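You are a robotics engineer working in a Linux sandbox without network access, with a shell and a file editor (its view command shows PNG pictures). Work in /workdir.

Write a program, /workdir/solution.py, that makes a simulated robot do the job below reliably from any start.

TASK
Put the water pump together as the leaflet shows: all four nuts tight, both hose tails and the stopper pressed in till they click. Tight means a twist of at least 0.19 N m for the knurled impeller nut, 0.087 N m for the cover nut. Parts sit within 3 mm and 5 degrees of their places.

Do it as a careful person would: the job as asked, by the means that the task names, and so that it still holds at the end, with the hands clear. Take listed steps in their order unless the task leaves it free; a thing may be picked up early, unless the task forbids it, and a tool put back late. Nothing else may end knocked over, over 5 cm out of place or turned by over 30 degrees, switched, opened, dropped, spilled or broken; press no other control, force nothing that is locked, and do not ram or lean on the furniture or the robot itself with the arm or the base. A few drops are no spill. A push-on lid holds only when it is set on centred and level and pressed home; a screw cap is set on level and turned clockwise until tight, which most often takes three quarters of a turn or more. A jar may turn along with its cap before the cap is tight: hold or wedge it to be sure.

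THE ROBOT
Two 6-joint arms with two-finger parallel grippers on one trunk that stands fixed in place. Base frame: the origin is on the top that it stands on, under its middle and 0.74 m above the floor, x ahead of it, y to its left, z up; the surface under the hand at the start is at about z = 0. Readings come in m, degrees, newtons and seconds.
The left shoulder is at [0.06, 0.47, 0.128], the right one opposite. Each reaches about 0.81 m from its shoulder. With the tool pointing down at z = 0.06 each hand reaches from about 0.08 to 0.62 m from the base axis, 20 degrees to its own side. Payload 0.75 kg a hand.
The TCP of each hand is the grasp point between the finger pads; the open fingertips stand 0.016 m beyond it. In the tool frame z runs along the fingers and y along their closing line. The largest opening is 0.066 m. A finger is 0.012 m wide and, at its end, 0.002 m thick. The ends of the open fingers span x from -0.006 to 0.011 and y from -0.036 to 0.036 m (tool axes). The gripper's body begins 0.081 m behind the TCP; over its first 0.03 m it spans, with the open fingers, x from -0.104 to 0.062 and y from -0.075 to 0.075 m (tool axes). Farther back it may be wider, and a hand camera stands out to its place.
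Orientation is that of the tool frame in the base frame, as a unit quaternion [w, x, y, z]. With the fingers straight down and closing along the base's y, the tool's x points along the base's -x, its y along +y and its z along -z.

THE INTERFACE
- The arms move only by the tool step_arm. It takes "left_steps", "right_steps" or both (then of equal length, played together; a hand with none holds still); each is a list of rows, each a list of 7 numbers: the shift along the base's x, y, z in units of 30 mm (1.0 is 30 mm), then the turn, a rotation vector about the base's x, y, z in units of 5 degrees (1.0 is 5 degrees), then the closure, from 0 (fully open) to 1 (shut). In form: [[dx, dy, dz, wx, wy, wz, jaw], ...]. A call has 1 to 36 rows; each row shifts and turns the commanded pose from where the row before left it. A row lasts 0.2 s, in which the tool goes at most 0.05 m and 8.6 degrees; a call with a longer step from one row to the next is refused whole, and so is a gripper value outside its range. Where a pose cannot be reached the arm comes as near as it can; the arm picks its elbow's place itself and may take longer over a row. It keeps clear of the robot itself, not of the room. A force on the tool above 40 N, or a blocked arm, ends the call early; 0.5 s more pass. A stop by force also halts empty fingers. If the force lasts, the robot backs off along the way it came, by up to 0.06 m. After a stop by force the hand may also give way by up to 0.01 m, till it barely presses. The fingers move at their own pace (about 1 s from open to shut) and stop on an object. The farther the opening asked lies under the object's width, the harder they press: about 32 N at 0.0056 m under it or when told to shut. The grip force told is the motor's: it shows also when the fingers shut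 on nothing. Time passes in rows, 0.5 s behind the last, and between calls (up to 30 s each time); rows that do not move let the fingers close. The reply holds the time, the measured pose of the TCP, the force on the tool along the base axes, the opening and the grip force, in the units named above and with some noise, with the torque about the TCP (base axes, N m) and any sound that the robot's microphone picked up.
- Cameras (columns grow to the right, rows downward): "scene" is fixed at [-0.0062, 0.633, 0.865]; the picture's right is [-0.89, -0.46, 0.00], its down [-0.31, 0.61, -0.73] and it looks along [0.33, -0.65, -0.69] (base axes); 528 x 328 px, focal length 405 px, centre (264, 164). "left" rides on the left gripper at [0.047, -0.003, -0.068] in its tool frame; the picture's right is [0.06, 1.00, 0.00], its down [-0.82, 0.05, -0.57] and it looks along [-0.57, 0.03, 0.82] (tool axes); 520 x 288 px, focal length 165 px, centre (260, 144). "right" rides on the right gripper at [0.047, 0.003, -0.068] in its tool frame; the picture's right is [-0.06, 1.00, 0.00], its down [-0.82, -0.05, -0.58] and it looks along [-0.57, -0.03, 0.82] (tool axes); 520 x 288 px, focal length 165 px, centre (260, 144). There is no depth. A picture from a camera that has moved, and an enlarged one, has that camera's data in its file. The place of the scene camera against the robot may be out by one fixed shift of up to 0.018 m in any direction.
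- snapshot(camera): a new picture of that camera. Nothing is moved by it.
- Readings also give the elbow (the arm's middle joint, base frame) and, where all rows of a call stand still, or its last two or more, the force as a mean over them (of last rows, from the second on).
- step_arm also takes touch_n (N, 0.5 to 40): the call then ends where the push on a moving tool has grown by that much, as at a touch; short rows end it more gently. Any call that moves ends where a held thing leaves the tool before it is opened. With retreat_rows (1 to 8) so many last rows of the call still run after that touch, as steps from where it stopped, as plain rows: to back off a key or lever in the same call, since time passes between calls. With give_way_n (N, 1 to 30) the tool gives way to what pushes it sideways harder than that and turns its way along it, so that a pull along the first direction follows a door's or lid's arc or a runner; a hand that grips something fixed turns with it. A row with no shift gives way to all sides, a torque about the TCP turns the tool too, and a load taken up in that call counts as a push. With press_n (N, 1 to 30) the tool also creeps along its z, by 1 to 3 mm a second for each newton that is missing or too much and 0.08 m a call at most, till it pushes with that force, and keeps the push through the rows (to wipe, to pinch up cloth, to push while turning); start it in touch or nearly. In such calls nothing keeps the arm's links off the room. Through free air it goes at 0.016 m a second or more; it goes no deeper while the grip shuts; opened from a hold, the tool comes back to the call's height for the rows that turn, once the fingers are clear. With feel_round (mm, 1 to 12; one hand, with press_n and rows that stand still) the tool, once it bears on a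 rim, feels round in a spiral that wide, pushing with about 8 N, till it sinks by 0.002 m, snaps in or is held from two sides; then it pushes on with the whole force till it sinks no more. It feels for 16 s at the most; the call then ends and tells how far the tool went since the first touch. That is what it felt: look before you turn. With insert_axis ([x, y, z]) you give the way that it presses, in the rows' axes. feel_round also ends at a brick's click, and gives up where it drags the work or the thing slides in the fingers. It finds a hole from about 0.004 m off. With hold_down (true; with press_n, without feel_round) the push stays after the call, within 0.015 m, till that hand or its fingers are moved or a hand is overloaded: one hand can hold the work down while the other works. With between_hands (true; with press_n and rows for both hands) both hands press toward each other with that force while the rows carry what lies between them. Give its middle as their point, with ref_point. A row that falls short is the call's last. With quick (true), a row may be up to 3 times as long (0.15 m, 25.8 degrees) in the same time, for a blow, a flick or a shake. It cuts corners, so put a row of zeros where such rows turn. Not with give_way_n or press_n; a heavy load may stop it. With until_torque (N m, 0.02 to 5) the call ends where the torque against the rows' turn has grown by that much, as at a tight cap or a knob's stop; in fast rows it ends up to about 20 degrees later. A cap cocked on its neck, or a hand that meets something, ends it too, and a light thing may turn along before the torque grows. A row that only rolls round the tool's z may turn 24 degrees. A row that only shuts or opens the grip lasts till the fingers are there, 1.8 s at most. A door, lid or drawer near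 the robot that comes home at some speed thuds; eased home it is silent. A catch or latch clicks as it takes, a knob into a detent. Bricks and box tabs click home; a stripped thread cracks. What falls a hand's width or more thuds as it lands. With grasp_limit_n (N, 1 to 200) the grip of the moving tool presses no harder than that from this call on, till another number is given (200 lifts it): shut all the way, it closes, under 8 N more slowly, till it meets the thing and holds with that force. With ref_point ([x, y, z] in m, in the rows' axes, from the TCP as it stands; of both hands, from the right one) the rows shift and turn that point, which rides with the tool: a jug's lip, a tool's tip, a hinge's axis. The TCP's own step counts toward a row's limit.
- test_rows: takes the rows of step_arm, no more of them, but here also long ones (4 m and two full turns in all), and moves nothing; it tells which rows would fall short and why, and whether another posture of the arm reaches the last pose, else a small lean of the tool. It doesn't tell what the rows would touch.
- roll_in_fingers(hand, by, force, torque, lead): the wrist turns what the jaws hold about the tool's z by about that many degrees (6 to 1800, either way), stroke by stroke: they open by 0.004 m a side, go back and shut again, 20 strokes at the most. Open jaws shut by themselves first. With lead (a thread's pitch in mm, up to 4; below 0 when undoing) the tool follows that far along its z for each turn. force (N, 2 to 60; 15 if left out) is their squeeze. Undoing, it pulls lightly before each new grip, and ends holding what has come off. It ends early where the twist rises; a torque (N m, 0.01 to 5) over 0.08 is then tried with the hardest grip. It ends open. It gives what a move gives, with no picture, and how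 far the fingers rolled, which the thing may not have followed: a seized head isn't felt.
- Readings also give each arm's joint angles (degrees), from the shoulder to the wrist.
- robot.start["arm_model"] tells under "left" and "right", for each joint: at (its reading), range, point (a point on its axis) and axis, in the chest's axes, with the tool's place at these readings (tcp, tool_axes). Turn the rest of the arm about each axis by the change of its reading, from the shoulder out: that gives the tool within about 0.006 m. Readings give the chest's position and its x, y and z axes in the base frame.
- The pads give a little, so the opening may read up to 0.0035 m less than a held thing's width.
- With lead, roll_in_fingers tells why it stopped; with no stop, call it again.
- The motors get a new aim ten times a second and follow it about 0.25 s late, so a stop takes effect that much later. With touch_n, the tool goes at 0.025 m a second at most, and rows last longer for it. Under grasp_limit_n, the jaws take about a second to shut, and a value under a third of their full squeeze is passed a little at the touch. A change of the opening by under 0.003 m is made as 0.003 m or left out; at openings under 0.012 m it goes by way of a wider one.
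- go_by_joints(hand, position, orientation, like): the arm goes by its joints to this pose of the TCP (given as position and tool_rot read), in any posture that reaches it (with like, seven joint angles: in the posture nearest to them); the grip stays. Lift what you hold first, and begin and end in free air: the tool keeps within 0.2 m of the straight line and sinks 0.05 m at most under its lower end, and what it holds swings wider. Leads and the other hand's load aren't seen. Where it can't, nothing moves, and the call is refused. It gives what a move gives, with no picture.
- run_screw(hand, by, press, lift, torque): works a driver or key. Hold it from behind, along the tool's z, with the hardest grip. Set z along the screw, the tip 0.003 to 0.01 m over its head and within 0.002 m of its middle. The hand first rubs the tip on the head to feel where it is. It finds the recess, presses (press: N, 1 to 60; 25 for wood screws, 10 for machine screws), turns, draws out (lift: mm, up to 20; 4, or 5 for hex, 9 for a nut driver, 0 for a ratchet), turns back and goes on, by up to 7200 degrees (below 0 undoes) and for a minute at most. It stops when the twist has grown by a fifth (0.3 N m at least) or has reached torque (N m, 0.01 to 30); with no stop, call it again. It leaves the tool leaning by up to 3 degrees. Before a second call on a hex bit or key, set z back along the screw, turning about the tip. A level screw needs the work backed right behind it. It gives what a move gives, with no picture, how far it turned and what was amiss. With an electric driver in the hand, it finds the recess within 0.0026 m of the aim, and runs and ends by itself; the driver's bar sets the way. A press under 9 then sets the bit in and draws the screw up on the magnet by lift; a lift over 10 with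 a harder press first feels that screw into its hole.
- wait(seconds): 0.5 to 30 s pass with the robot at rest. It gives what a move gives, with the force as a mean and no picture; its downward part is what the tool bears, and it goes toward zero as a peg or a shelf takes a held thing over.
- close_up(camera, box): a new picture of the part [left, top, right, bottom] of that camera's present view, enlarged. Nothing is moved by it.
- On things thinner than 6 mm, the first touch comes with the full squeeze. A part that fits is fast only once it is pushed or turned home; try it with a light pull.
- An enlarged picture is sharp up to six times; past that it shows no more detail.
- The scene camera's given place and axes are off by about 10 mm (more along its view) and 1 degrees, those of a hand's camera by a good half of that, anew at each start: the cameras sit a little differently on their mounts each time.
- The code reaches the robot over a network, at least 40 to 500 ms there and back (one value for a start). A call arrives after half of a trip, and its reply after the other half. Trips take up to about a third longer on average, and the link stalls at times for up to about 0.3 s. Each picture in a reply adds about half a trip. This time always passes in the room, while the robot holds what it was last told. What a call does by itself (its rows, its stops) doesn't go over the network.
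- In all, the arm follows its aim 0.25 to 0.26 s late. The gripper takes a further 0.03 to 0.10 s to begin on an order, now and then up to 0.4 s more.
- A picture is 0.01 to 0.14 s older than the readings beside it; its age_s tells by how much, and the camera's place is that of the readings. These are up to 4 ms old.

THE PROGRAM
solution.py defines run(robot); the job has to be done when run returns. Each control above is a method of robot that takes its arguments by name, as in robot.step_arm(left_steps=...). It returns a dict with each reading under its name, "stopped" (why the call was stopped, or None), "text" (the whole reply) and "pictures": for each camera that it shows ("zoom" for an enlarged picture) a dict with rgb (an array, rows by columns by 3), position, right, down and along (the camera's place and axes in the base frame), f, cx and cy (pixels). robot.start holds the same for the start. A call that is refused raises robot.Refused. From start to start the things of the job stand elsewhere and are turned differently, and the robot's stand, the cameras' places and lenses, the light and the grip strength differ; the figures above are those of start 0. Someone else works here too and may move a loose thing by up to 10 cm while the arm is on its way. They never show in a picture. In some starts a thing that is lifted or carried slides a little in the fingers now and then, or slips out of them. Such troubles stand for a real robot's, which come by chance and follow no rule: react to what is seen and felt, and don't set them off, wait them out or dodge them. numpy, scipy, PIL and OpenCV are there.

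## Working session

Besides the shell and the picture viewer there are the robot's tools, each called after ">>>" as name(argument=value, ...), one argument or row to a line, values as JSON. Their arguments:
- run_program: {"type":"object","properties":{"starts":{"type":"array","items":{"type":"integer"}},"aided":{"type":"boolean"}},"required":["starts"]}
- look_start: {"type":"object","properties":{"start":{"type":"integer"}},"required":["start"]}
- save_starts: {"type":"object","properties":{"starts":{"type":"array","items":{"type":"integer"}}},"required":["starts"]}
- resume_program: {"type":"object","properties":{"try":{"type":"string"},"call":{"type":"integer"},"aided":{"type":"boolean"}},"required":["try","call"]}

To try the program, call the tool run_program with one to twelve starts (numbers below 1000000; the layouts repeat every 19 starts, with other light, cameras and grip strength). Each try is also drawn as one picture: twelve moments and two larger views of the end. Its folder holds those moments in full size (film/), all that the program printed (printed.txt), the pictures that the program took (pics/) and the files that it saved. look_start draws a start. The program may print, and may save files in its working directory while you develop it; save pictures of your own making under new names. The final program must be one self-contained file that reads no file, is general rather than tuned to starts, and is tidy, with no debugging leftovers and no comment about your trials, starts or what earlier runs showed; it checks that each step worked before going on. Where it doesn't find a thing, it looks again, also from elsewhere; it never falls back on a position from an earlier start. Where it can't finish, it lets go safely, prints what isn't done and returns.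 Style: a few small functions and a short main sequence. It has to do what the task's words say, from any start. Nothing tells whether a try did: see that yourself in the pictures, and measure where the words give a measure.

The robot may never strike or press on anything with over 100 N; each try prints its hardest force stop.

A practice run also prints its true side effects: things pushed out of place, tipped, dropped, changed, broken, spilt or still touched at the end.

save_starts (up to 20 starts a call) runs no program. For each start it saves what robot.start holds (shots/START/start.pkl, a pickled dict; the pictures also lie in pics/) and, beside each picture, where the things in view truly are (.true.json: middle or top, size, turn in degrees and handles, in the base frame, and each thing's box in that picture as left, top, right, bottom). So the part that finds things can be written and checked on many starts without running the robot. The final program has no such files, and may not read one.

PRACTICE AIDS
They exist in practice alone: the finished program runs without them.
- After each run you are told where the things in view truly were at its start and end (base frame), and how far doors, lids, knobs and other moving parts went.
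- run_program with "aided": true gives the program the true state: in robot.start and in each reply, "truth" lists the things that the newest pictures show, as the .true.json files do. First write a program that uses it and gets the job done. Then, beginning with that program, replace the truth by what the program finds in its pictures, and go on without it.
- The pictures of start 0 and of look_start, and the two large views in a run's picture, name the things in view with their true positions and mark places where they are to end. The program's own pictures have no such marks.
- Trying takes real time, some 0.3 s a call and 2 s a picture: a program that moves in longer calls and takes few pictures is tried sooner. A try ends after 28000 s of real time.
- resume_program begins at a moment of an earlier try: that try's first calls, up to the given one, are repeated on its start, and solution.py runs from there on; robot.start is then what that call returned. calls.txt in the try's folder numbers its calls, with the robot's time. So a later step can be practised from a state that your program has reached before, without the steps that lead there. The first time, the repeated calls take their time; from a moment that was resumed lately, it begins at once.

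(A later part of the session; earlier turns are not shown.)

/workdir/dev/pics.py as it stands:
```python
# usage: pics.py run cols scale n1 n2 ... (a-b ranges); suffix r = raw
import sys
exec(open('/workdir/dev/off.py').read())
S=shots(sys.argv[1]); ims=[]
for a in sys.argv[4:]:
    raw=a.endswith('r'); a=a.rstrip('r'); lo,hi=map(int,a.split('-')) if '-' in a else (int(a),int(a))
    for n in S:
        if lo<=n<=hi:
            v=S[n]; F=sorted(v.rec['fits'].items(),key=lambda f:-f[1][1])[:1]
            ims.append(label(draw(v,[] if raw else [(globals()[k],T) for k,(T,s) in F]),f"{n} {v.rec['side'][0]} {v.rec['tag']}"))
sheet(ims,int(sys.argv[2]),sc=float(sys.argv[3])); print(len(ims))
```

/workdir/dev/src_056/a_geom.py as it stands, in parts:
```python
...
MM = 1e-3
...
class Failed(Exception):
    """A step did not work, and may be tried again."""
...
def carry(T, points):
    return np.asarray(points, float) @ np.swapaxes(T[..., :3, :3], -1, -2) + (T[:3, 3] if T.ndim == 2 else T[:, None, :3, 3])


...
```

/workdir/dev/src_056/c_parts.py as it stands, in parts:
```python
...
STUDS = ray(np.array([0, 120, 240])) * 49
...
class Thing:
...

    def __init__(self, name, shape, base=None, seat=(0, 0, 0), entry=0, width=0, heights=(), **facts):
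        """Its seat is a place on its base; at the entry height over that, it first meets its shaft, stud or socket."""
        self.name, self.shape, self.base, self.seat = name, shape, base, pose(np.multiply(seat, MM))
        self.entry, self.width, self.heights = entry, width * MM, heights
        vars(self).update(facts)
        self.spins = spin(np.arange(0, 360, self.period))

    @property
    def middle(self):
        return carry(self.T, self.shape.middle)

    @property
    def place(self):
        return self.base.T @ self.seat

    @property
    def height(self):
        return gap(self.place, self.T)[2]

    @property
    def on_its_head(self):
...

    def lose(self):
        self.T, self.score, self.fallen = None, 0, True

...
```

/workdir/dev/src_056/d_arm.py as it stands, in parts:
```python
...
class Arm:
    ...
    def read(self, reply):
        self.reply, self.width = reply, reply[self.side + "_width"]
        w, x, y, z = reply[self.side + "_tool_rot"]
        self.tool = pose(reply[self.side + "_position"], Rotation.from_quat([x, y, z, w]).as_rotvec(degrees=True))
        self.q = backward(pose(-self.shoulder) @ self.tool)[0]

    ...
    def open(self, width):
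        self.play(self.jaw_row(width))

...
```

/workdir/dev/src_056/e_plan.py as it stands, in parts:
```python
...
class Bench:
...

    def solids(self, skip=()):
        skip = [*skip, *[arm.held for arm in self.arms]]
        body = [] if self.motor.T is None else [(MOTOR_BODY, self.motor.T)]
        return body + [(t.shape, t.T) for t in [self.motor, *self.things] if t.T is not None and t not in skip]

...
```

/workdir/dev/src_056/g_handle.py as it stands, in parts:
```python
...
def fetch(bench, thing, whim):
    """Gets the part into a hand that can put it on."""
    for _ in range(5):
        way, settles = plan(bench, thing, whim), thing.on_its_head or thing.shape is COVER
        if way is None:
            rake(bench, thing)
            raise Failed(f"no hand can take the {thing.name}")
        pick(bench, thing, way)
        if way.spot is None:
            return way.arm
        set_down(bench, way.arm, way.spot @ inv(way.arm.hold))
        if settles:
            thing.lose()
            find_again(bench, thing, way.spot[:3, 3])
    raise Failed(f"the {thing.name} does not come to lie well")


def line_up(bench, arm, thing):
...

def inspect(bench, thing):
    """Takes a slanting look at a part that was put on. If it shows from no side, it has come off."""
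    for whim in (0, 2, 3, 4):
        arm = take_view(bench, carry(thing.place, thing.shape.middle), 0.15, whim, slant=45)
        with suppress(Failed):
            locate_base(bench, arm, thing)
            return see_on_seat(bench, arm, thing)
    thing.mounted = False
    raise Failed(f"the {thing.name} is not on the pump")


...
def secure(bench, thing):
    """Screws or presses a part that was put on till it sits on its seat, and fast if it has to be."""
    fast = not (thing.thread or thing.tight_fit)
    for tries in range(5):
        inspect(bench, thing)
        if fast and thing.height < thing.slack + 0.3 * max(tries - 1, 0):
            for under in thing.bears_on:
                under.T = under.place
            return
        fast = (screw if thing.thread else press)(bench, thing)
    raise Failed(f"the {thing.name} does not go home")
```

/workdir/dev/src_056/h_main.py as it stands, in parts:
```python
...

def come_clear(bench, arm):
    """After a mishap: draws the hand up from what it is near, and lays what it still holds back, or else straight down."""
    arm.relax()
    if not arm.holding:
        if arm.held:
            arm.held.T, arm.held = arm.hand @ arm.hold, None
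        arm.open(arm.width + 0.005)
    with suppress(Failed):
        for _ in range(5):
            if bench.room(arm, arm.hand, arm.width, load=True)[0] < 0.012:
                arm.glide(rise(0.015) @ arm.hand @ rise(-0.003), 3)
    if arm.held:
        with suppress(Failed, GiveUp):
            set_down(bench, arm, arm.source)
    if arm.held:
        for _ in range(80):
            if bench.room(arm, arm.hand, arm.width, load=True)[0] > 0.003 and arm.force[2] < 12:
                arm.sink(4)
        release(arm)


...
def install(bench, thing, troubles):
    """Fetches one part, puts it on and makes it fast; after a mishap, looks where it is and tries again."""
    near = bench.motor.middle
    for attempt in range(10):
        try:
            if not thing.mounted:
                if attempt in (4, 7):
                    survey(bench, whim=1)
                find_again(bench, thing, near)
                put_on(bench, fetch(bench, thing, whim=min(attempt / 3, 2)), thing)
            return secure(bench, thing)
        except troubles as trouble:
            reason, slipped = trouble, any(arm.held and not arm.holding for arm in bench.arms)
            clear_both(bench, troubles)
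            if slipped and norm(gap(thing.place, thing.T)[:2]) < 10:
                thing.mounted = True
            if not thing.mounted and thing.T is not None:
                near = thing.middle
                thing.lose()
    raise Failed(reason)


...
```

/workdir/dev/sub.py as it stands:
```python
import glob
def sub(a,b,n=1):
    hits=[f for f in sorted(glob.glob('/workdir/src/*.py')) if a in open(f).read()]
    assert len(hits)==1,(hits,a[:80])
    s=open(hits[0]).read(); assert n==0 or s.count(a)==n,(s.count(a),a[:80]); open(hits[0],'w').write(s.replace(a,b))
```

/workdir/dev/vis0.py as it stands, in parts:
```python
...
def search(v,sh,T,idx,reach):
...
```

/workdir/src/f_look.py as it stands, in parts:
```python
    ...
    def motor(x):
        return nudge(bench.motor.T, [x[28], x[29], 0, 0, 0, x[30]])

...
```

```bash
cd /workdir; awk '/#### gasket/,/#### cover/' runs/056_start409/trace.txt | cut -c1-150 | tail -32; echo; grep -h -E 'see_on_seat . gasket' runs/05[1236]*/trace.txt runs/04[89]*/trace.txt | sed 's/.*gasket//; s/true.*//' | awk '{gsub(/[\[\]]/," "); print $4, $1, $2, $3, $5, $6}' | sort -n | tail -32 | tr '\n' ';'
```

```text
 213 #### gasket
 213 plan gasket 0 left lean 15/15 tip [-41.   22.5  -2.7] open 34
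 213 pick gasket
 217  sight l gasket 24 0.98 [ 0.   0.4 -0.3 -0.3  0.4] true[-3 -2  0] tilt 0/0
 218  arrive l [ 0.2 -0.1  2.8] x1
 219  sight l gasket 24 0.97 [ 0.4 -0.  -0.   0.1  0.1] true[-4 -2  0] tilt 0/0
 225  arrive l [ 0.6  0.2 -1.4] x6
 226  shut l 15 21.3
 228  sight l gasket 24 0.92 [-0.6 -0.3 -0.3 -0.  -0. ] true[-4 -2 -1] tilt 0/0
 228 put_on l gasket
 228  line_up l gasket
 233   sight l gasket 24 0.92 [-0.   0.   0.1 -0.2 -0. ] true[-3 -2  0] tilt 1/0
 234   sight l motor 24 0.88 [ 0.2  0.1 -0.2  0.1 -0. ] 
 242  arrive l 0.3 1.8 [-0.  -0.1 -0.7] x8
 246  touch_down l 4.66 3.5 180.5/-1 179.2/-5 178.5/7 178.3/6
 246  probe l gasket [-0.  0.  0.] False [ 0.5 -1.3 -2.3  0.6  0.4] F[-0.1  2.   6.4]
 260  arrive l 0.3 1.8 [ 0.   0.3 -0.9] x13
 262  touch_down l 4.9 3.5 180.6/-2 176.3/-6
 263  sight l gasket 24 0.92 [ 0.1  0.1  0.3  1.8 -1.2] true[-3 -2  0] tilt 2/2
 263  probe l gasket [-0.2  0.1  0. ] True [ 1.  -0.  -4.2  2.6 -0.9] F[-10.   15.3  -5.9]
 263  release l
 266 secure gasket
 266  inspect gasket
 270   sight r motor 24 0.78 [ 0.  -0.2  0.2 -0.2  0. ] 
 271   see_on_seat r gasket 0.88 [ 1.5 -2.4 29.9  0.2 -0.1] true[-3 -1  1] tilt 0/0
 271 CK 5 t 556.0 real 513
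 271 #### cover

-0.1 0.95 -0.7 -0.4 -0. -0.;-0. 0.84 -0.1 -0.2 0.1 -0.1;-0. 0.84 0.1 -0.3 0.1 -0.1;-0. 0.86 -0.2 -0.3 0.1 0.;-0. 0.88 -0. 0. -0. -0.1;-0. 0.95 0.4 0.6 -0.1 0.;0. 0.84 -0. -0.2 0. 0.1;0. 0.90 -0.4 0.9 -0.1 -0.2;0. 0.90 -0.8 -0.1 -0. -0.;0. 0.91 0.5 0.3 -0.2 -0.;0. 0.92 -0.5 0.7 -0.1 -0.4;0.1 0.87 -0. 0. -0.1 -0.2;0.1 0.87 0. 0.3 -0.4 0.;0.1 0.88 0.1 -0.3 0.1 -0.2;0.1 0.89 -0.1 0.5 0. -0.;0.1 0.89 0. 0.9 0. -0.;0.1 0.91 -0.1 0.9 0. -0.1;0.1 0.93 -0.5 0.9 -0. -0.1;0.2 0.87 -0.1 -0.1 0.3 -0.4;0.2 0.88 -0.2 0.5 -0.3 0.;0.2 0.89 -0. -0. -0.2 0.;0.2 0.89 0.3 -0.6 0. -0.1;0.2 0.90 -0.2 -0. -0.1 0.2;0.3 0.88 0. -0.1 0. -0.1;0.3 0.91 -0.3 0.8 -0.1 -0.1;0.4 0.83 -0.5 0.3 -0.1 -0.1;0.4 0.84 0.3 0.2 0. -0.;0.4 0.85 -0.3 0.8 0.1 0.3;0.5 0.85 -0.1 0.4 0.3 0.;0.5 0.88 -0.1 0.1 -0.2 0.;8.5 0.90 -0.2 0.5 5.2 6.8;29.9 0.88 1.5 -2.4 0.2 -0.1;
```

```bash
cd /workdir; python3 - <<'E'
import glob,re,numpy as np
E=[];S=[]
for d in sorted(glob.glob('runs/056_*')):
    out='';pair=[]
    for l in open(d+'/trace.txt'):
        if 'stroke_plan' in l: out+=' | L'+re.search(r'lean (\d+)',l).group(1)+':'
        m=re.search(r'see_flats.* ([\d.]+) seen (\S+) true (\S+) z (\S+) tw (\S+)',l)
        if m: pair.append([float(x) for x in m.groups()]); S.append(pair[-1][0])
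        if ' resists ' in l and '!!' not in l:
            a,b=pair[-2:]; seen=(a[1]-b[1]+15)%60-15; true=(a[2]-b[2]+15)%60-15; E.append(seen-true); out+=' %.0f/%.0f'%(seen,true)
    print(d[-3:],out)
print(np.nanpercentile(np.abs(E),[50,90,100]),np.percentile(S,[0,5,50]))
E
grep -h '!!' runs/056_start{302,303,406,408}/trace.txt | cut -c1-120
```

```text
302  | L15: 7/6 4/4 | L20: 0/1 0/0 | L15: 0/0 1/0
303  | L20: 32/32 3/4 2/2 | L20: 1/1 0/1 | L15: 1/1 1/1
308  | L25: 2/2 1/0 | L20: 30/30 29/29 30/30 29/30 26/25 0/0 -1/0 | L15: 1/0 1/0
402  | L15: 1/0 0/0 | L20: 0/0 0/0 | L15: 0/0 1/0
403  | L25: 1/0 2/0 | L15: 0/0 0/1 | L15: 1/1 1/0
404  | L15: 0/0 0/0 | L20: 1/0 1/0 | L15: 1/0 0/0
406  | L15: 1/1 1/0 | L20: 0/1 -1/0 | L15: 1/1 0/0
408  | L10: 30/30 31/30 30/29 28/29 27/27 10/11 -1/0 0/0 | L15: 0/0 0/0 | L15: -1/0 0/-1
409 
410  | L15: 0/0 0/1 | L20: 1/0 1/0 | L15: 0/0 0/0
415  | L15: 5/5 1/1 | L15: 1/0 0/0 | L20: 1/0 1/0
422  | L25: 3/2 1/1 | L15: 0/0 1/0 | L15: 1/1 1/0
[0.5 1.  2. ] [0.55 0.62 0.82]
 239   !! play Failed('the right hand lost its hold or fell short')
 729   !! play Failed('the left hand lost its hold or fell short')
 406  !! locate Failed('the cover nut 2 is not where it should be')
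 440  !! play Failed('the left hand lost its hold or fell short')
 689   !! see_on_seat Failed('the cover nut 3 is not on the pump')
```

```bash
cd /workdir; awk '/#### gasket/,/#### cover/' runs/056_start410/trace.txt | grep -v -E 'line_up' | cut -c1-130 | tail -48; grep -h 'SUMMARY' runs/05[1236]*/trace.txt runs/04[89]*/trace.txt | grep -o ' 4:[^ ]*' | grep -o 'p[0-9]*' | sort | uniq -c | tr '\n' ' '
```

```text
 256  touch_down l 3.4 3.5 185.7/-5 185.1/2 183.2/1 182.7/2 182.7/1 182.7/7
 256  probe l gasket [-0.   0.1  0. ] False [ 0.3 -1.4 -2.   0.7  0.3] F[-0.8  2.2  7.4]
 269  arrive l 0.3 1.8 [ 0.1 -0.4 -0.5] x12
 275  touch_down l 4.49 3.5 183.5/2 182.5/0 182.5/3 182.4/3 182.4/5 181.7/6
 276  sight l gasket 24 0.73 [-0.   0.1  2.9 -0.3 -2.8] true[ 3 -4  1] tilt 2/2
 276  probe l gasket [-0.1  0.4  0. ] False [ 0.7  0.5 -0.2  0.3 -2.4] F[-2.4  8.8  6. ]
 287  arrive l 0.3 1.8 [ 0.3 -0.5 -1.3] x10
 291  touch_down l 5.27 3.5 183.7/4 182.8/0 182.1/0 182.1/8
 291  probe l gasket [ 0.1 -0.  -0. ] False [-0.2 -0.3 -1.9  0.6  0.2] F[-0.6  0.7  7.5]
 293  arrive l 0.3 1.8 [ 0.1  0.1 -1.4] x1
 299  touch_down l 5.38 3.5 183.0/1 182.2/5 182.1/0 182.1/6 181.8/4 180.6/12
 300  sight l gasket 24 0.69 [ 0.1 -0.   3.3 -0.6 -3.4] true[ 3 -4  1] tilt 3/3
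 300  probe l gasket [-0.1 -0.1 -0. ] False [-0.2 -1.2  0.1  0.3 -3.2] F[ 1.7 -2.2 12.2]
 306  arrive l 0.3 1.8 [-0.  -0.2  0.4] x5
 311  touch_down l 3.58 3.5 184.4/1 182.0/-2 181.9/4 181.4/2 181.0/11
 311  probe l gasket [-0.4  0.8  0. ] False [-0.3  0.2 -2.4  0.8  0.2] F[ 1.7 -3.4 11.2]
 315   sight l gasket 24 0.72 [ 0.1  0.1  1.4 -0.6 -1.2] true[ 2 -4  0] tilt 1/1
 316   sight l motor 24 0.76 [ 0.2 -0.6 -0.3  0.1  0. ] 
 323  arrive l 0.3 1.8 [ 0.1 -0.5 -1.3] x7
 327  touch_down l 5.27 3.5 182.1/1 181.6/3 181.1/3 180.5/10
 327  probe l gasket [-0.4  0.2  0. ] False [-0.6  0.1 -2.2  0.7  0.3] F[ 2.1 -1.8 10.5]
 334  arrive l 0.3 1.8 [0.2 0.1 1.1] x6
 338  touch_down l 2.94 3.5 183.1/1 180.3/-2 180.3/3 179.6/13
 339  sight l gasket 24 0.64 [-0.1  0.   2.9  1.6 -3.2] true[ 2 -4  2] tilt 4/3
 339  probe l gasket [ 0.3 -0.1 -0. ] False [ 0.2 -0.8 -0.2  2.2 -2.8] F[ 1.9 -4.6 12.9]
 358  arrive l 0.3 1.8 [ 0.  -0.4  0.9] x18
 363  touch_down l 3.08 3.5 181.5/-6 181.0/3 180.1/1 179.7/1 180.0/7
 363  probe l gasket [-0.6 -0.5  0. ] False [-0.2 -1.  -1.8  0.8  0.5] F[0.1 3.4 7.3]
 365  arrive l 0.3 1.8 [ 0.3 -0.2 -1.2] x1
 370  touch_down l 5.18 3.5 180.7/-2 179.7/2 179.7/9 179.4/4 179.3/8
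 370  probe l gasket [-0.4  0.2  0. ] False [ 0.  -1.  -2.5  0.5  0.5] F[-0.2  1.7  7.9]
 377  arrive l 0.3 1.8 [ 0.2  0.  -0.7] x6
 380  touch_down l 4.7 3.5 180.8/-2 179.6/4 178.7/11
 381  sight l gasket 24 0.86 [-0.2 -0.9  2.8 -0.2 -3.9] true[ 2 -4  0] tilt 3/3
 381  probe l gasket [-0.1  0.3  0. ] False [-0.1 -1.1 -0.1  0.3 -3.6] F[ 3.7 -4.6 10.6]
 385   sight l gasket 24 0.82 [ 0.1 -0.2  0.2  0.6 -0.7] true[ 2 -4  1] tilt 1/1
 386   sight l motor 24 0.83 [-0.   0.1 -0.2 -0.   0. ] 
 390  arrive l 0.3 1.8 [ 0.1 -0.2  0.7] x4
 393  touch_down l 3.3 3.5 181.2/0 178.5/-3 176.5/-0
 394  sight l gasket 24 0.87 [-0.  -0.   0.6  0.5 -1.2] true[ 2 -4  1] tilt 2/1
 394  probe l gasket [-1.  -0.1  0. ] True [-0.9 -0.3 -4.3  1.6 -0.8] F[-3.6  6.5 -0.2]
 394  release l
 397 secure gasket
 397  inspect gasket
 401   sight l motor 24 0.71 [-0.1 -0.1 -0.2 -0.   0. ] 
 402   see_on_seat l gasket 0.90 [-0.3  0.8 -0.3  0.1 -0.4] true[ 3 -4  1] tilt 0/0
 402 CK 5 t 904.3 real 933
 402 #### cover
     56 p1       1 p11       2 p2       1 p6 
```

```bash
cd /workdir; python3 - <<'E'
exec(open('/workdir/dev/sub.py').read())
sub('''    def lose(self):''','''    @property
    def perched(self):
        """Whether it has come to lie on top of a stud that should pass through it."""
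        return self.period > 15 and carry(inv(self.place) @ self.T, STUDS * MM)[:, 2].max() > (self.entry - 1.5) * MM

    def lose(self):''')
sub('''    """Screws or presses a part that was put on till it sits on its seat, and fast if it has to be."""''',
'''    """Screws or presses a part till it sits on its seat, and fast if it has to be; tells whether it was rightly put on."""''')
sub('''        inspect(bench, thing)
        if fast and''','''        inspect(bench, thing)
        if thing.perched:
            return False
        if fast and''')
sub('''                under.T = under.place
            return
''','''                under.T = under.place
            return True
''')
sub('''    near = bench.motor.middle
    for attempt in range(10):
''','''    near, began, reason = bench.motor.middle, bench.clock, f"the {thing.name} does not go on"
    for attempt in range(10):
''')
sub('''            return secure(bench, thing)
''','''            thing.mounted = secure(bench, thing)
            if thing.mounted:
                return
''')
sub('''                thing.lose()
    raise Failed(reason)
''','''                thing.lose()
        if attempt and bench.clock > began + PATIENCE:
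            break
    raise Failed(reason)
''')
sub('''the job

def come_clear''','''the job

PATIENCE = 2400     # seconds for one part


def come_clear''')
sub('''    def solids(self, skip=()):''','''    @property
    def clock(self):
        return max(arm.reply["t"] for arm in self.arms)

    def solids(self, skip=()):''')
E
W=125 dev/tr 303 700 1100 | grep -v -E 'arrive|touch_down' | head -90
```

```text
 727 examine [-114.9 48] 2118 2 0
 729 TEXT left hand out of reach, approached as far as the arm can: row 2 (row 2: the arm would meet the robot's body; short 
 729 !! play Failed('the left hand lost its hold or fell short')
 772 sweep 
 774 examine [166.4 -234.7] 594 2 1
 776 recognise impeller nut [158.2 -235.5] 919 2 0.34 [159.6 -236.4 15.2] true[-18 215 -3] tilt 90/90
 776 recognise black hose tail [158.2 -235.5] 919 2 0.59 [157.1 -233.7 24] true[-6 2 1] tilt 90/90
 776 examine [269.1 -256.5] 239 5 1
 779 recognise stopper [273.5 -257.1] 371 5 0.70 [271.3 -257 19.7] true[-6 1 -1] tilt 90/88
 779 examine [237.5 -251.1] 178 2 1
 781 recognise impeller nut [235.9 -251.9] 134 2 0.43 [239.3 -254.7 23.9] true[-97 234 -12] tilt 90/90
 781 recognise cover nut 3 [235.9 -251.9] 134 2 0.53 [237.8 -251.2 17.4] true[-9 0 0] tilt 90/90
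 787 examine [457.9 -298.4] 339 2 1
 793 examine [452.6 -175.7] 142 2 1
 801 examine [159.6 -94.7] 586 2 1
 803 recognise ceramic ring [173.6 -106] 588 2 0.30 [175.4 -102.6 9.8] true[260 177 6] tilt 0/26
 803 recognise shaft seal [173.6 -106] 588 2 0.38 [179 -98.2 5] true[146 230 14] tilt 0/17
 803 recognise impeller nut [173.6 -106] 588 2 0.34 [177.1 -104.7 13.1] true[-35 84 -1] tilt 90/19
 803 recognise strainer [173.6 -106] 588 2 0.63 [169.6 -111.3 27.8] true[-6 1 0] tilt 0/0
 805 examine [147.8 -32.3] 244 2 1
 807 recognise impeller nut [147.4 -25.8] 319 2 0.62 [147 -23.8 14] true[-5 3 -2] tilt 90/90
 807 recognise cover nut 3 [147.4 -25.8] 319 2 0.40 [147 -28.6 20.9] true[82 -222 -4] tilt 90/100
 809 examine [418.7 -133.8] 130 2 1
 811 recognise impeller nut [421.9 -132] 130 2 0.45 [425.8 -130.2 23] true[-284 109 -11] tilt 90/99
 811 recognise cover nut 3 [421.9 -132] 130 2 0.51 [422.1 -132.2 16.5] true[-6 -1 1] tilt 90/88
 815 examine [456.8 -130.9] 2411 2 1
 838 examine [374.8 101.7] 1026 5 1
 841 recognise orange hose tail [374.9 101.1] 1062 5 0.81 [375.1 100.8 25.8] true[-5 0 0] tilt 90/89
 841 examine [329.7 132.4] 527 2 1
 843 recognise ceramic ring [329.4 131.7] 499 2 0.33 [328.1 132.1 13.1] true[107 -58 3] tilt 0/7
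 843 recognise shaft seal [329.4 131.7] 499 2 0.82 [329.1 132.1 18.8] true[-4 0 0] tilt 0/5
 843 recognise impeller nut [329.4 131.7] 499 2 0.48 [328.1 132.2 12] true[-186 -153 0] tilt 90/0
 843 examine [432.8 77.6] 328 2 1
 845 recognise ceramic ring [439.7 71.4] 635 2 0.75 [439.8 73.7 15.7] true[-5 0 0] tilt 0/0
 845 recognise shaft seal [439.7 71.4] 635 2 0.53 [438.8 72.7 23.2] true[-114 59 -4] tilt 0/16
 845 recognise impeller nut [439.7 71.4] 635 2 0.55 [439.6 72 20] true[-298 -93 -8] tilt 90/2
 845 recognise strainer [439.7 71.4] 635 2 0.46 [440.3 69.5 28.4] true[-276 -179 0] tilt 0/17
 870 examine [241.7 320.4] 2361 5 1
 872 recognise impeller [242.1 322.2] 2522 5 0.53 [243.7 321.3 17.6] true[-6 0 1] tilt 0/0
 886 note_clutter balls 118 board [148.6 0.9 0] [277.4 349.5 12] scores [0.75, 0.82, 0.53, 0.62, 0.58, 0.74, 0.52, 0.51, 0.53
 886 plan cover nut 2 0 right lean 1/0 tip [-2 0 11] open 24 RELAY [388.5 -190.9 17.1]
 886 pick cover nut 2
 892 sight r cover nut 2 24 0.69 [0.2 -0.4 0 -0.2 0.8] true[-6 0 0] tilt 90/90
 894 sight r cover nut 2 24 0.72 [0 -0.2 -0.3 -0.3 0.3] true[-6 0 1] tilt 90/90
 897 shut r 200 10.4
 899 sight r cover nut 2 24 0.88 [0.3 0.3 0.2 -1.3 -0.1] true[-6 0 0] tilt 91/90
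 899 set_down r
 905 release r
 908 plan cover nut 2 0 right lean 45/45 tip [0 0 11] open 24
 908 pick cover nut 2
 912 sight r cover nut 2 24 0.64 [1 1.3 0.6 0.5 -0.4] true[-7 -2 -1] tilt 90/90
 914 sight r cover nut 2 24 0.64 [-0.2 -0.1 -0.2 0 -0.4] true[-7 -2 0] tilt 90/90
 919 shut r 200 10.4
 921 sight r cover nut 2 24 0.66 [0.2 0 0.4 0.1 -0.4] true[-8 -1 0] tilt 90/90
 921 put_on r cover nut 2
 921 line_up r cover nut 2
 925 sight r cover nut 2 24 0.80 [-0.2 -0.2 1.2 -0.3 -0.4] true[-4 1 1] tilt 1/0
 926 sight r cover 24 0.73 [-0.5 -0.7 -1.2 0.1 -0.4] true[-3 1 1] tilt 0/0
 927 sight r motor 16 0.85 [-0.6 0.4 0 0 0] 
 936 probe r cover nut 2 [0 0 0] False [0.2 0.1 -2.2 -1.1 -0.2] F[-3 -6.8 7.7]
 947 probe r cover nut 2 [0 0 0] False [0.5 0 -2.3 -0.9 -0.2] F[-3.6 -8.5 8.2]
 960 sight r cover nut 2 24 0.72 [-0.4 -0.2 0 -0.6 1.5] true[-4 1 2] tilt 3/2
 960 probe r cover nut 2 [0.1 0.2 0] True [0.6 -0.3 -7.9 -2 1.3] F[-2.2 -3.8 6]
 961 release r
 964 secure cover nut 2
 964 inspect cover nut 2
 968 sight l cover 24 0.77 [1.1 -0.1 0.6 -0.1 0.2] true[-5 1 0] tilt 0/0
 969 sight l motor 16 0.60 [0.1 -0.9 0 0 0] 
 970 see_on_seat l cover nut 2 0.85 [0.3 -0.1 5.2 -0.5 -0.1] true[-5 1 1] tilt 0/0
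 970 screw cover nut 2
 970 stroke_plan cover nut 2 left lean 20 stroke 48
 973 sight l cover 24 0.84 [-0.1 0.3 -0.3 -0.1 -0.1] true[-4 0 0] tilt 0/0
 974 sight l motor 16 0.82 [0 0.4 0 0 0] 
 976 see_on_seat l cover nut 2 0.82 [0 -0.6 5.5 -0.3 -0.1] true[-4 1 1] tilt 0/0
 981 run_down l cover nut 2 48
1028 see_flats l cover nut 2 0.75 seen 51 true 21 z 0.1570 tw -0.06 creep 1.7 [0.1 -0.2 -0.3 0.1 0.2]
1030 see_flats l cover nut 2 0.80 seen 50 true 20 z 0.1570 tw 0.16 creep 1.1 [0.1 -0.4 -0.6 0.4 0.1]
1031 resists l cover nut 2 48 True
1033 see_flats l cover nut 2 0.77 seen 50 true 21 z 0.1570 tw -0.14 creep 0.9 [0.1 -0.3 -0.2 0.2 0.2]
1035 see_flats l cover nut 2 0.80 seen 50 true 20 z 0.1570 tw 0.14 creep 0.4 [0.2 -0.3 -0.5 0.3 0.1]
1036 resists l cover nut 2 48 True
1036 = True
1036 tighten l cover nut 2 48
1044 = True 17 20 20 26 18 22 19 -1
1045 = True z 217 209 173 173 174 174 175 189 174 174 174 174 175 175 174 175 175 174 174 174 175 174 175
1045 inspect cover nut 2
1048 sight l cover 24 0.76 [0.3 -0.5 0.4 0 0.1] true[-5 1 0] tilt 0/0
1049 sight l motor 16 0.59 [-1.1 1.1 0 0 0] 
1050 see_on_seat l cover nut 2 0.68 [0.6 -0.7 0.1 0.3 0.5] true[-4 0 0] tilt 0/0
1050 CK 8 t 2518.6 real 2395
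```

```bash
cd /workdir; grep -E 'recognise cover nut|note_clutter|plan cover nut|####' runs/056_start303/trace.txt | cut -c1-190 | head -24; W=110 dev/tr 303 90 135 | grep -E 'examine|recog' | head -24; grep -h -m1 'note_clutter' runs/05[236]*/trace.txt | sed 's/.*scores//' | grep -c ' 0.0[],]'
```

```text
  91   recognise cover nut 3 [ 235.8 -251.8] 131 2 0.59 [ 235.7 -251.8   17.7] true[-7  1 -1] tilt 90/88
 129   recognise cover nut 3 [146.7 -23.4] 304 2 0.43 [150.8 -28.6   6.6] true[  78 -222   10] tilt 90/89
 139   recognise cover nut 3 [455.7 -35.3] 138 2 0.52 [453.9 -35.2  18.3] true[-4 -1 -1] tilt 90/90
 389 note_clutter  balls 134 board [148.7   0.7   0. ] [277.3 349.4  12. ] scores [0.77, 0.93, 0.6, 0.66, 0.79, 0.74, 0.52, 0.0, 0.59, 0.83, 0.56, 0.87, 0.66]
 389 #### gasket
 458 #### cover
 498 #### cover nut 1
 498 plan cover nut 1 0 right lean 30/60 tip [ 0.  0. 11.] open 24
 533   stroke_plan cover nut 1 right lean 20 stroke 48
 609 #### cover nut 2
 781   recognise cover nut 3 [ 235.9 -251.9] 134 2 0.53 [ 237.8 -251.2   17.4] true[-9  0  0] tilt 90/90
 807   recognise cover nut 3 [147.4 -25.8] 319 2 0.40 [147.  -28.6  20.9] true[  82 -222   -4] tilt 90/100
 811   recognise cover nut 3 [ 421.9 -132. ] 130 2 0.51 [ 422.1 -132.2   16.5] true[-6 -1  1] tilt 90/88
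 886 note_clutter  balls 118 board [148.6   0.9   0. ] [277.4 349.5  12. ] scores [0.75, 0.82, 0.53, 0.62, 0.58, 0.74, 0.52, 0.51, 0.53, 0.7, 0.59, 0.81, 0.63]
 886 plan cover nut 2 0 right lean 1/0 tip [-2.  0. 11.] open 24 RELAY [ 388.5 -190.9   17.1]
 908 plan cover nut 2 0 right lean 45/45 tip [ 0.  0. 11.] open 24
 970   stroke_plan cover nut 2 left lean 20 stroke 48
1050 #### cover nut 3
1050 plan cover nut 3 0 right lean 45/45 tip [ 0.  0. 11.] open 24
1088   stroke_plan cover nut 3 right lean 15 stroke 48
1156 #### stopper
 91 recognise impeller nut [235.8 -251.8] 131 2 0.44 [236.9 -247.5 23.4] true[-95 226 -11] tilt 90/90
 91 recognise cover nut 3 [235.8 -251.8] 131 2 0.59 [235.7 -251.8 17.7] true[-7 1 -1] tilt 90/88
 95 examine [457.9 -213] 2260 2 0
 103 examine [423.7 -134.6] 231 2 0
 111 examine [457.1 -242.8] 1620 2 0
 119 examine [460.3 -165.2] 2573 2 0
 127 examine [146.7 -24.3] 342 2 0
 129 recognise impeller nut [146.7 -23.4] 304 2 0.66 [145.8 -23.1 13.4] true[-4 2 -1] tilt 90/89
 129 recognise cover nut 3 [146.7 -23.4] 304 2 0.43 [150.8 -28.6 6.6] true[78 -222 10] tilt 90/89
3
```

```bash
cd /workdir; python3 dev/pics.py 303 3 0.8 104-111 810-811; cp /tmp/v.png /tmp/v1.png; W=140 dev/tr 406 395 445 | grep -v -E 'arrive|touch_down|recog' | head -30;  W=140 dev/tr 408 680 700 | head
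```

```text
5
 396 sight l cover 24 0.78 [0 0.1 -0.2 0 0.1] true[7 1 0] tilt 0/0
 397 sight l motor 16 0.85 [0 0 0 0 0] 
 398 see_on_seat l cover nut 1 0.85 [0 -0.8 0.3 0 -0.5] true[7 0 0] tilt 180/0
 398 CK 7 t 909.3 real 928
 398 #### cover nut 2
 398 plan cover nut 2 0 right lean 2/15 tip [0 0 11] open 24 RELAY [138.7 122.8 17.1]
 398 pick cover nut 2
 403 sight r cover nut 2 24 0.64 [-0.2 0.5 -0.6 1.7 -0.8] true[6 -1 2] tilt 90/90
 405 sight r cover nut 2 24 0.00 [-0.4 0.1 0 4.9 14.2] true[96 32 2] tilt 90/90
 406 sight r cover nut 2 72 0.00 [-6.1 2 -0.2 9.9 28.4] true[102 30 2] tilt 90/90
 406 !! locate Failed('the cover nut 2 is not where it should be')
 406 come_clear l
 408 come_clear r
 410 sweep [186.3 -303.2 15.2]
 413 examine [273.3 -276] 48 2 0
 415 plan cover nut 2 0.333 right lean 30/60 tip [0 0 13] open 24 RELAY [110 -178.9 12]
 415 pick cover nut 2
 419 sight r cover nut 2 24 0.68 [-0.8 -0.6 -0.9 0.2 0] true[6 -1 2] tilt 90/90
 421 sight r cover nut 2 24 0.65 [0.3 0.1 0.3 0.1 -0.1] true[6 -1 2] tilt 90/89
 426 shut r 200 10.3
 428 sight r cover nut 2 24 0.96 [0 -0.2 0.3 0.4 -0.2] true[5 0 2] tilt 89/88
 428 set_down r
 434 release r
 437 plan cover nut 2 0.333 left lean 31/30 tip [2 0 7.5] open 24
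 437 pick cover nut 2
 440 TEXT left hand out of reach, approached as far as the arm can: row 6 (row 6: the arm can't take that pose from this posture; short by 0
 440 !! play Failed('the left hand lost its hold or fell short')
 440 come_clear l
 442 come_clear r
 444 sweep [110 -180.6 20.2]
 681 sight l cover 24 0.78 [0.7 -0.1 0 0 0.1] true[-4 0 0] tilt 0/0
 682 sight l motor 16 0.88 [-0.4 0 0 0 0] 
 683 see_on_seat l cover nut 3 0.87 [0.8 -0.3 5.7 -0.2 -0.2] true[-4 0 1] tilt 0/0
 683 screw cover nut 3
 683 stroke_plan cover nut 3 left lean 15 stroke 48
 686 sight l cover 24 0.84 [-0.1 0.2 0.4 0 -0.1] true[-3 -1 -1] tilt 0/0
 687 sight l motor 16 0.63 [-2.4 -0.4 0 0 0] 
 688 arrive l [0.7 -0.5 -0.6] x1
 689 !! see_on_seat Failed('the cover nut 3 is not on the pump')
 693 arrive l [0.1 -0.4 -0.5] x3
```

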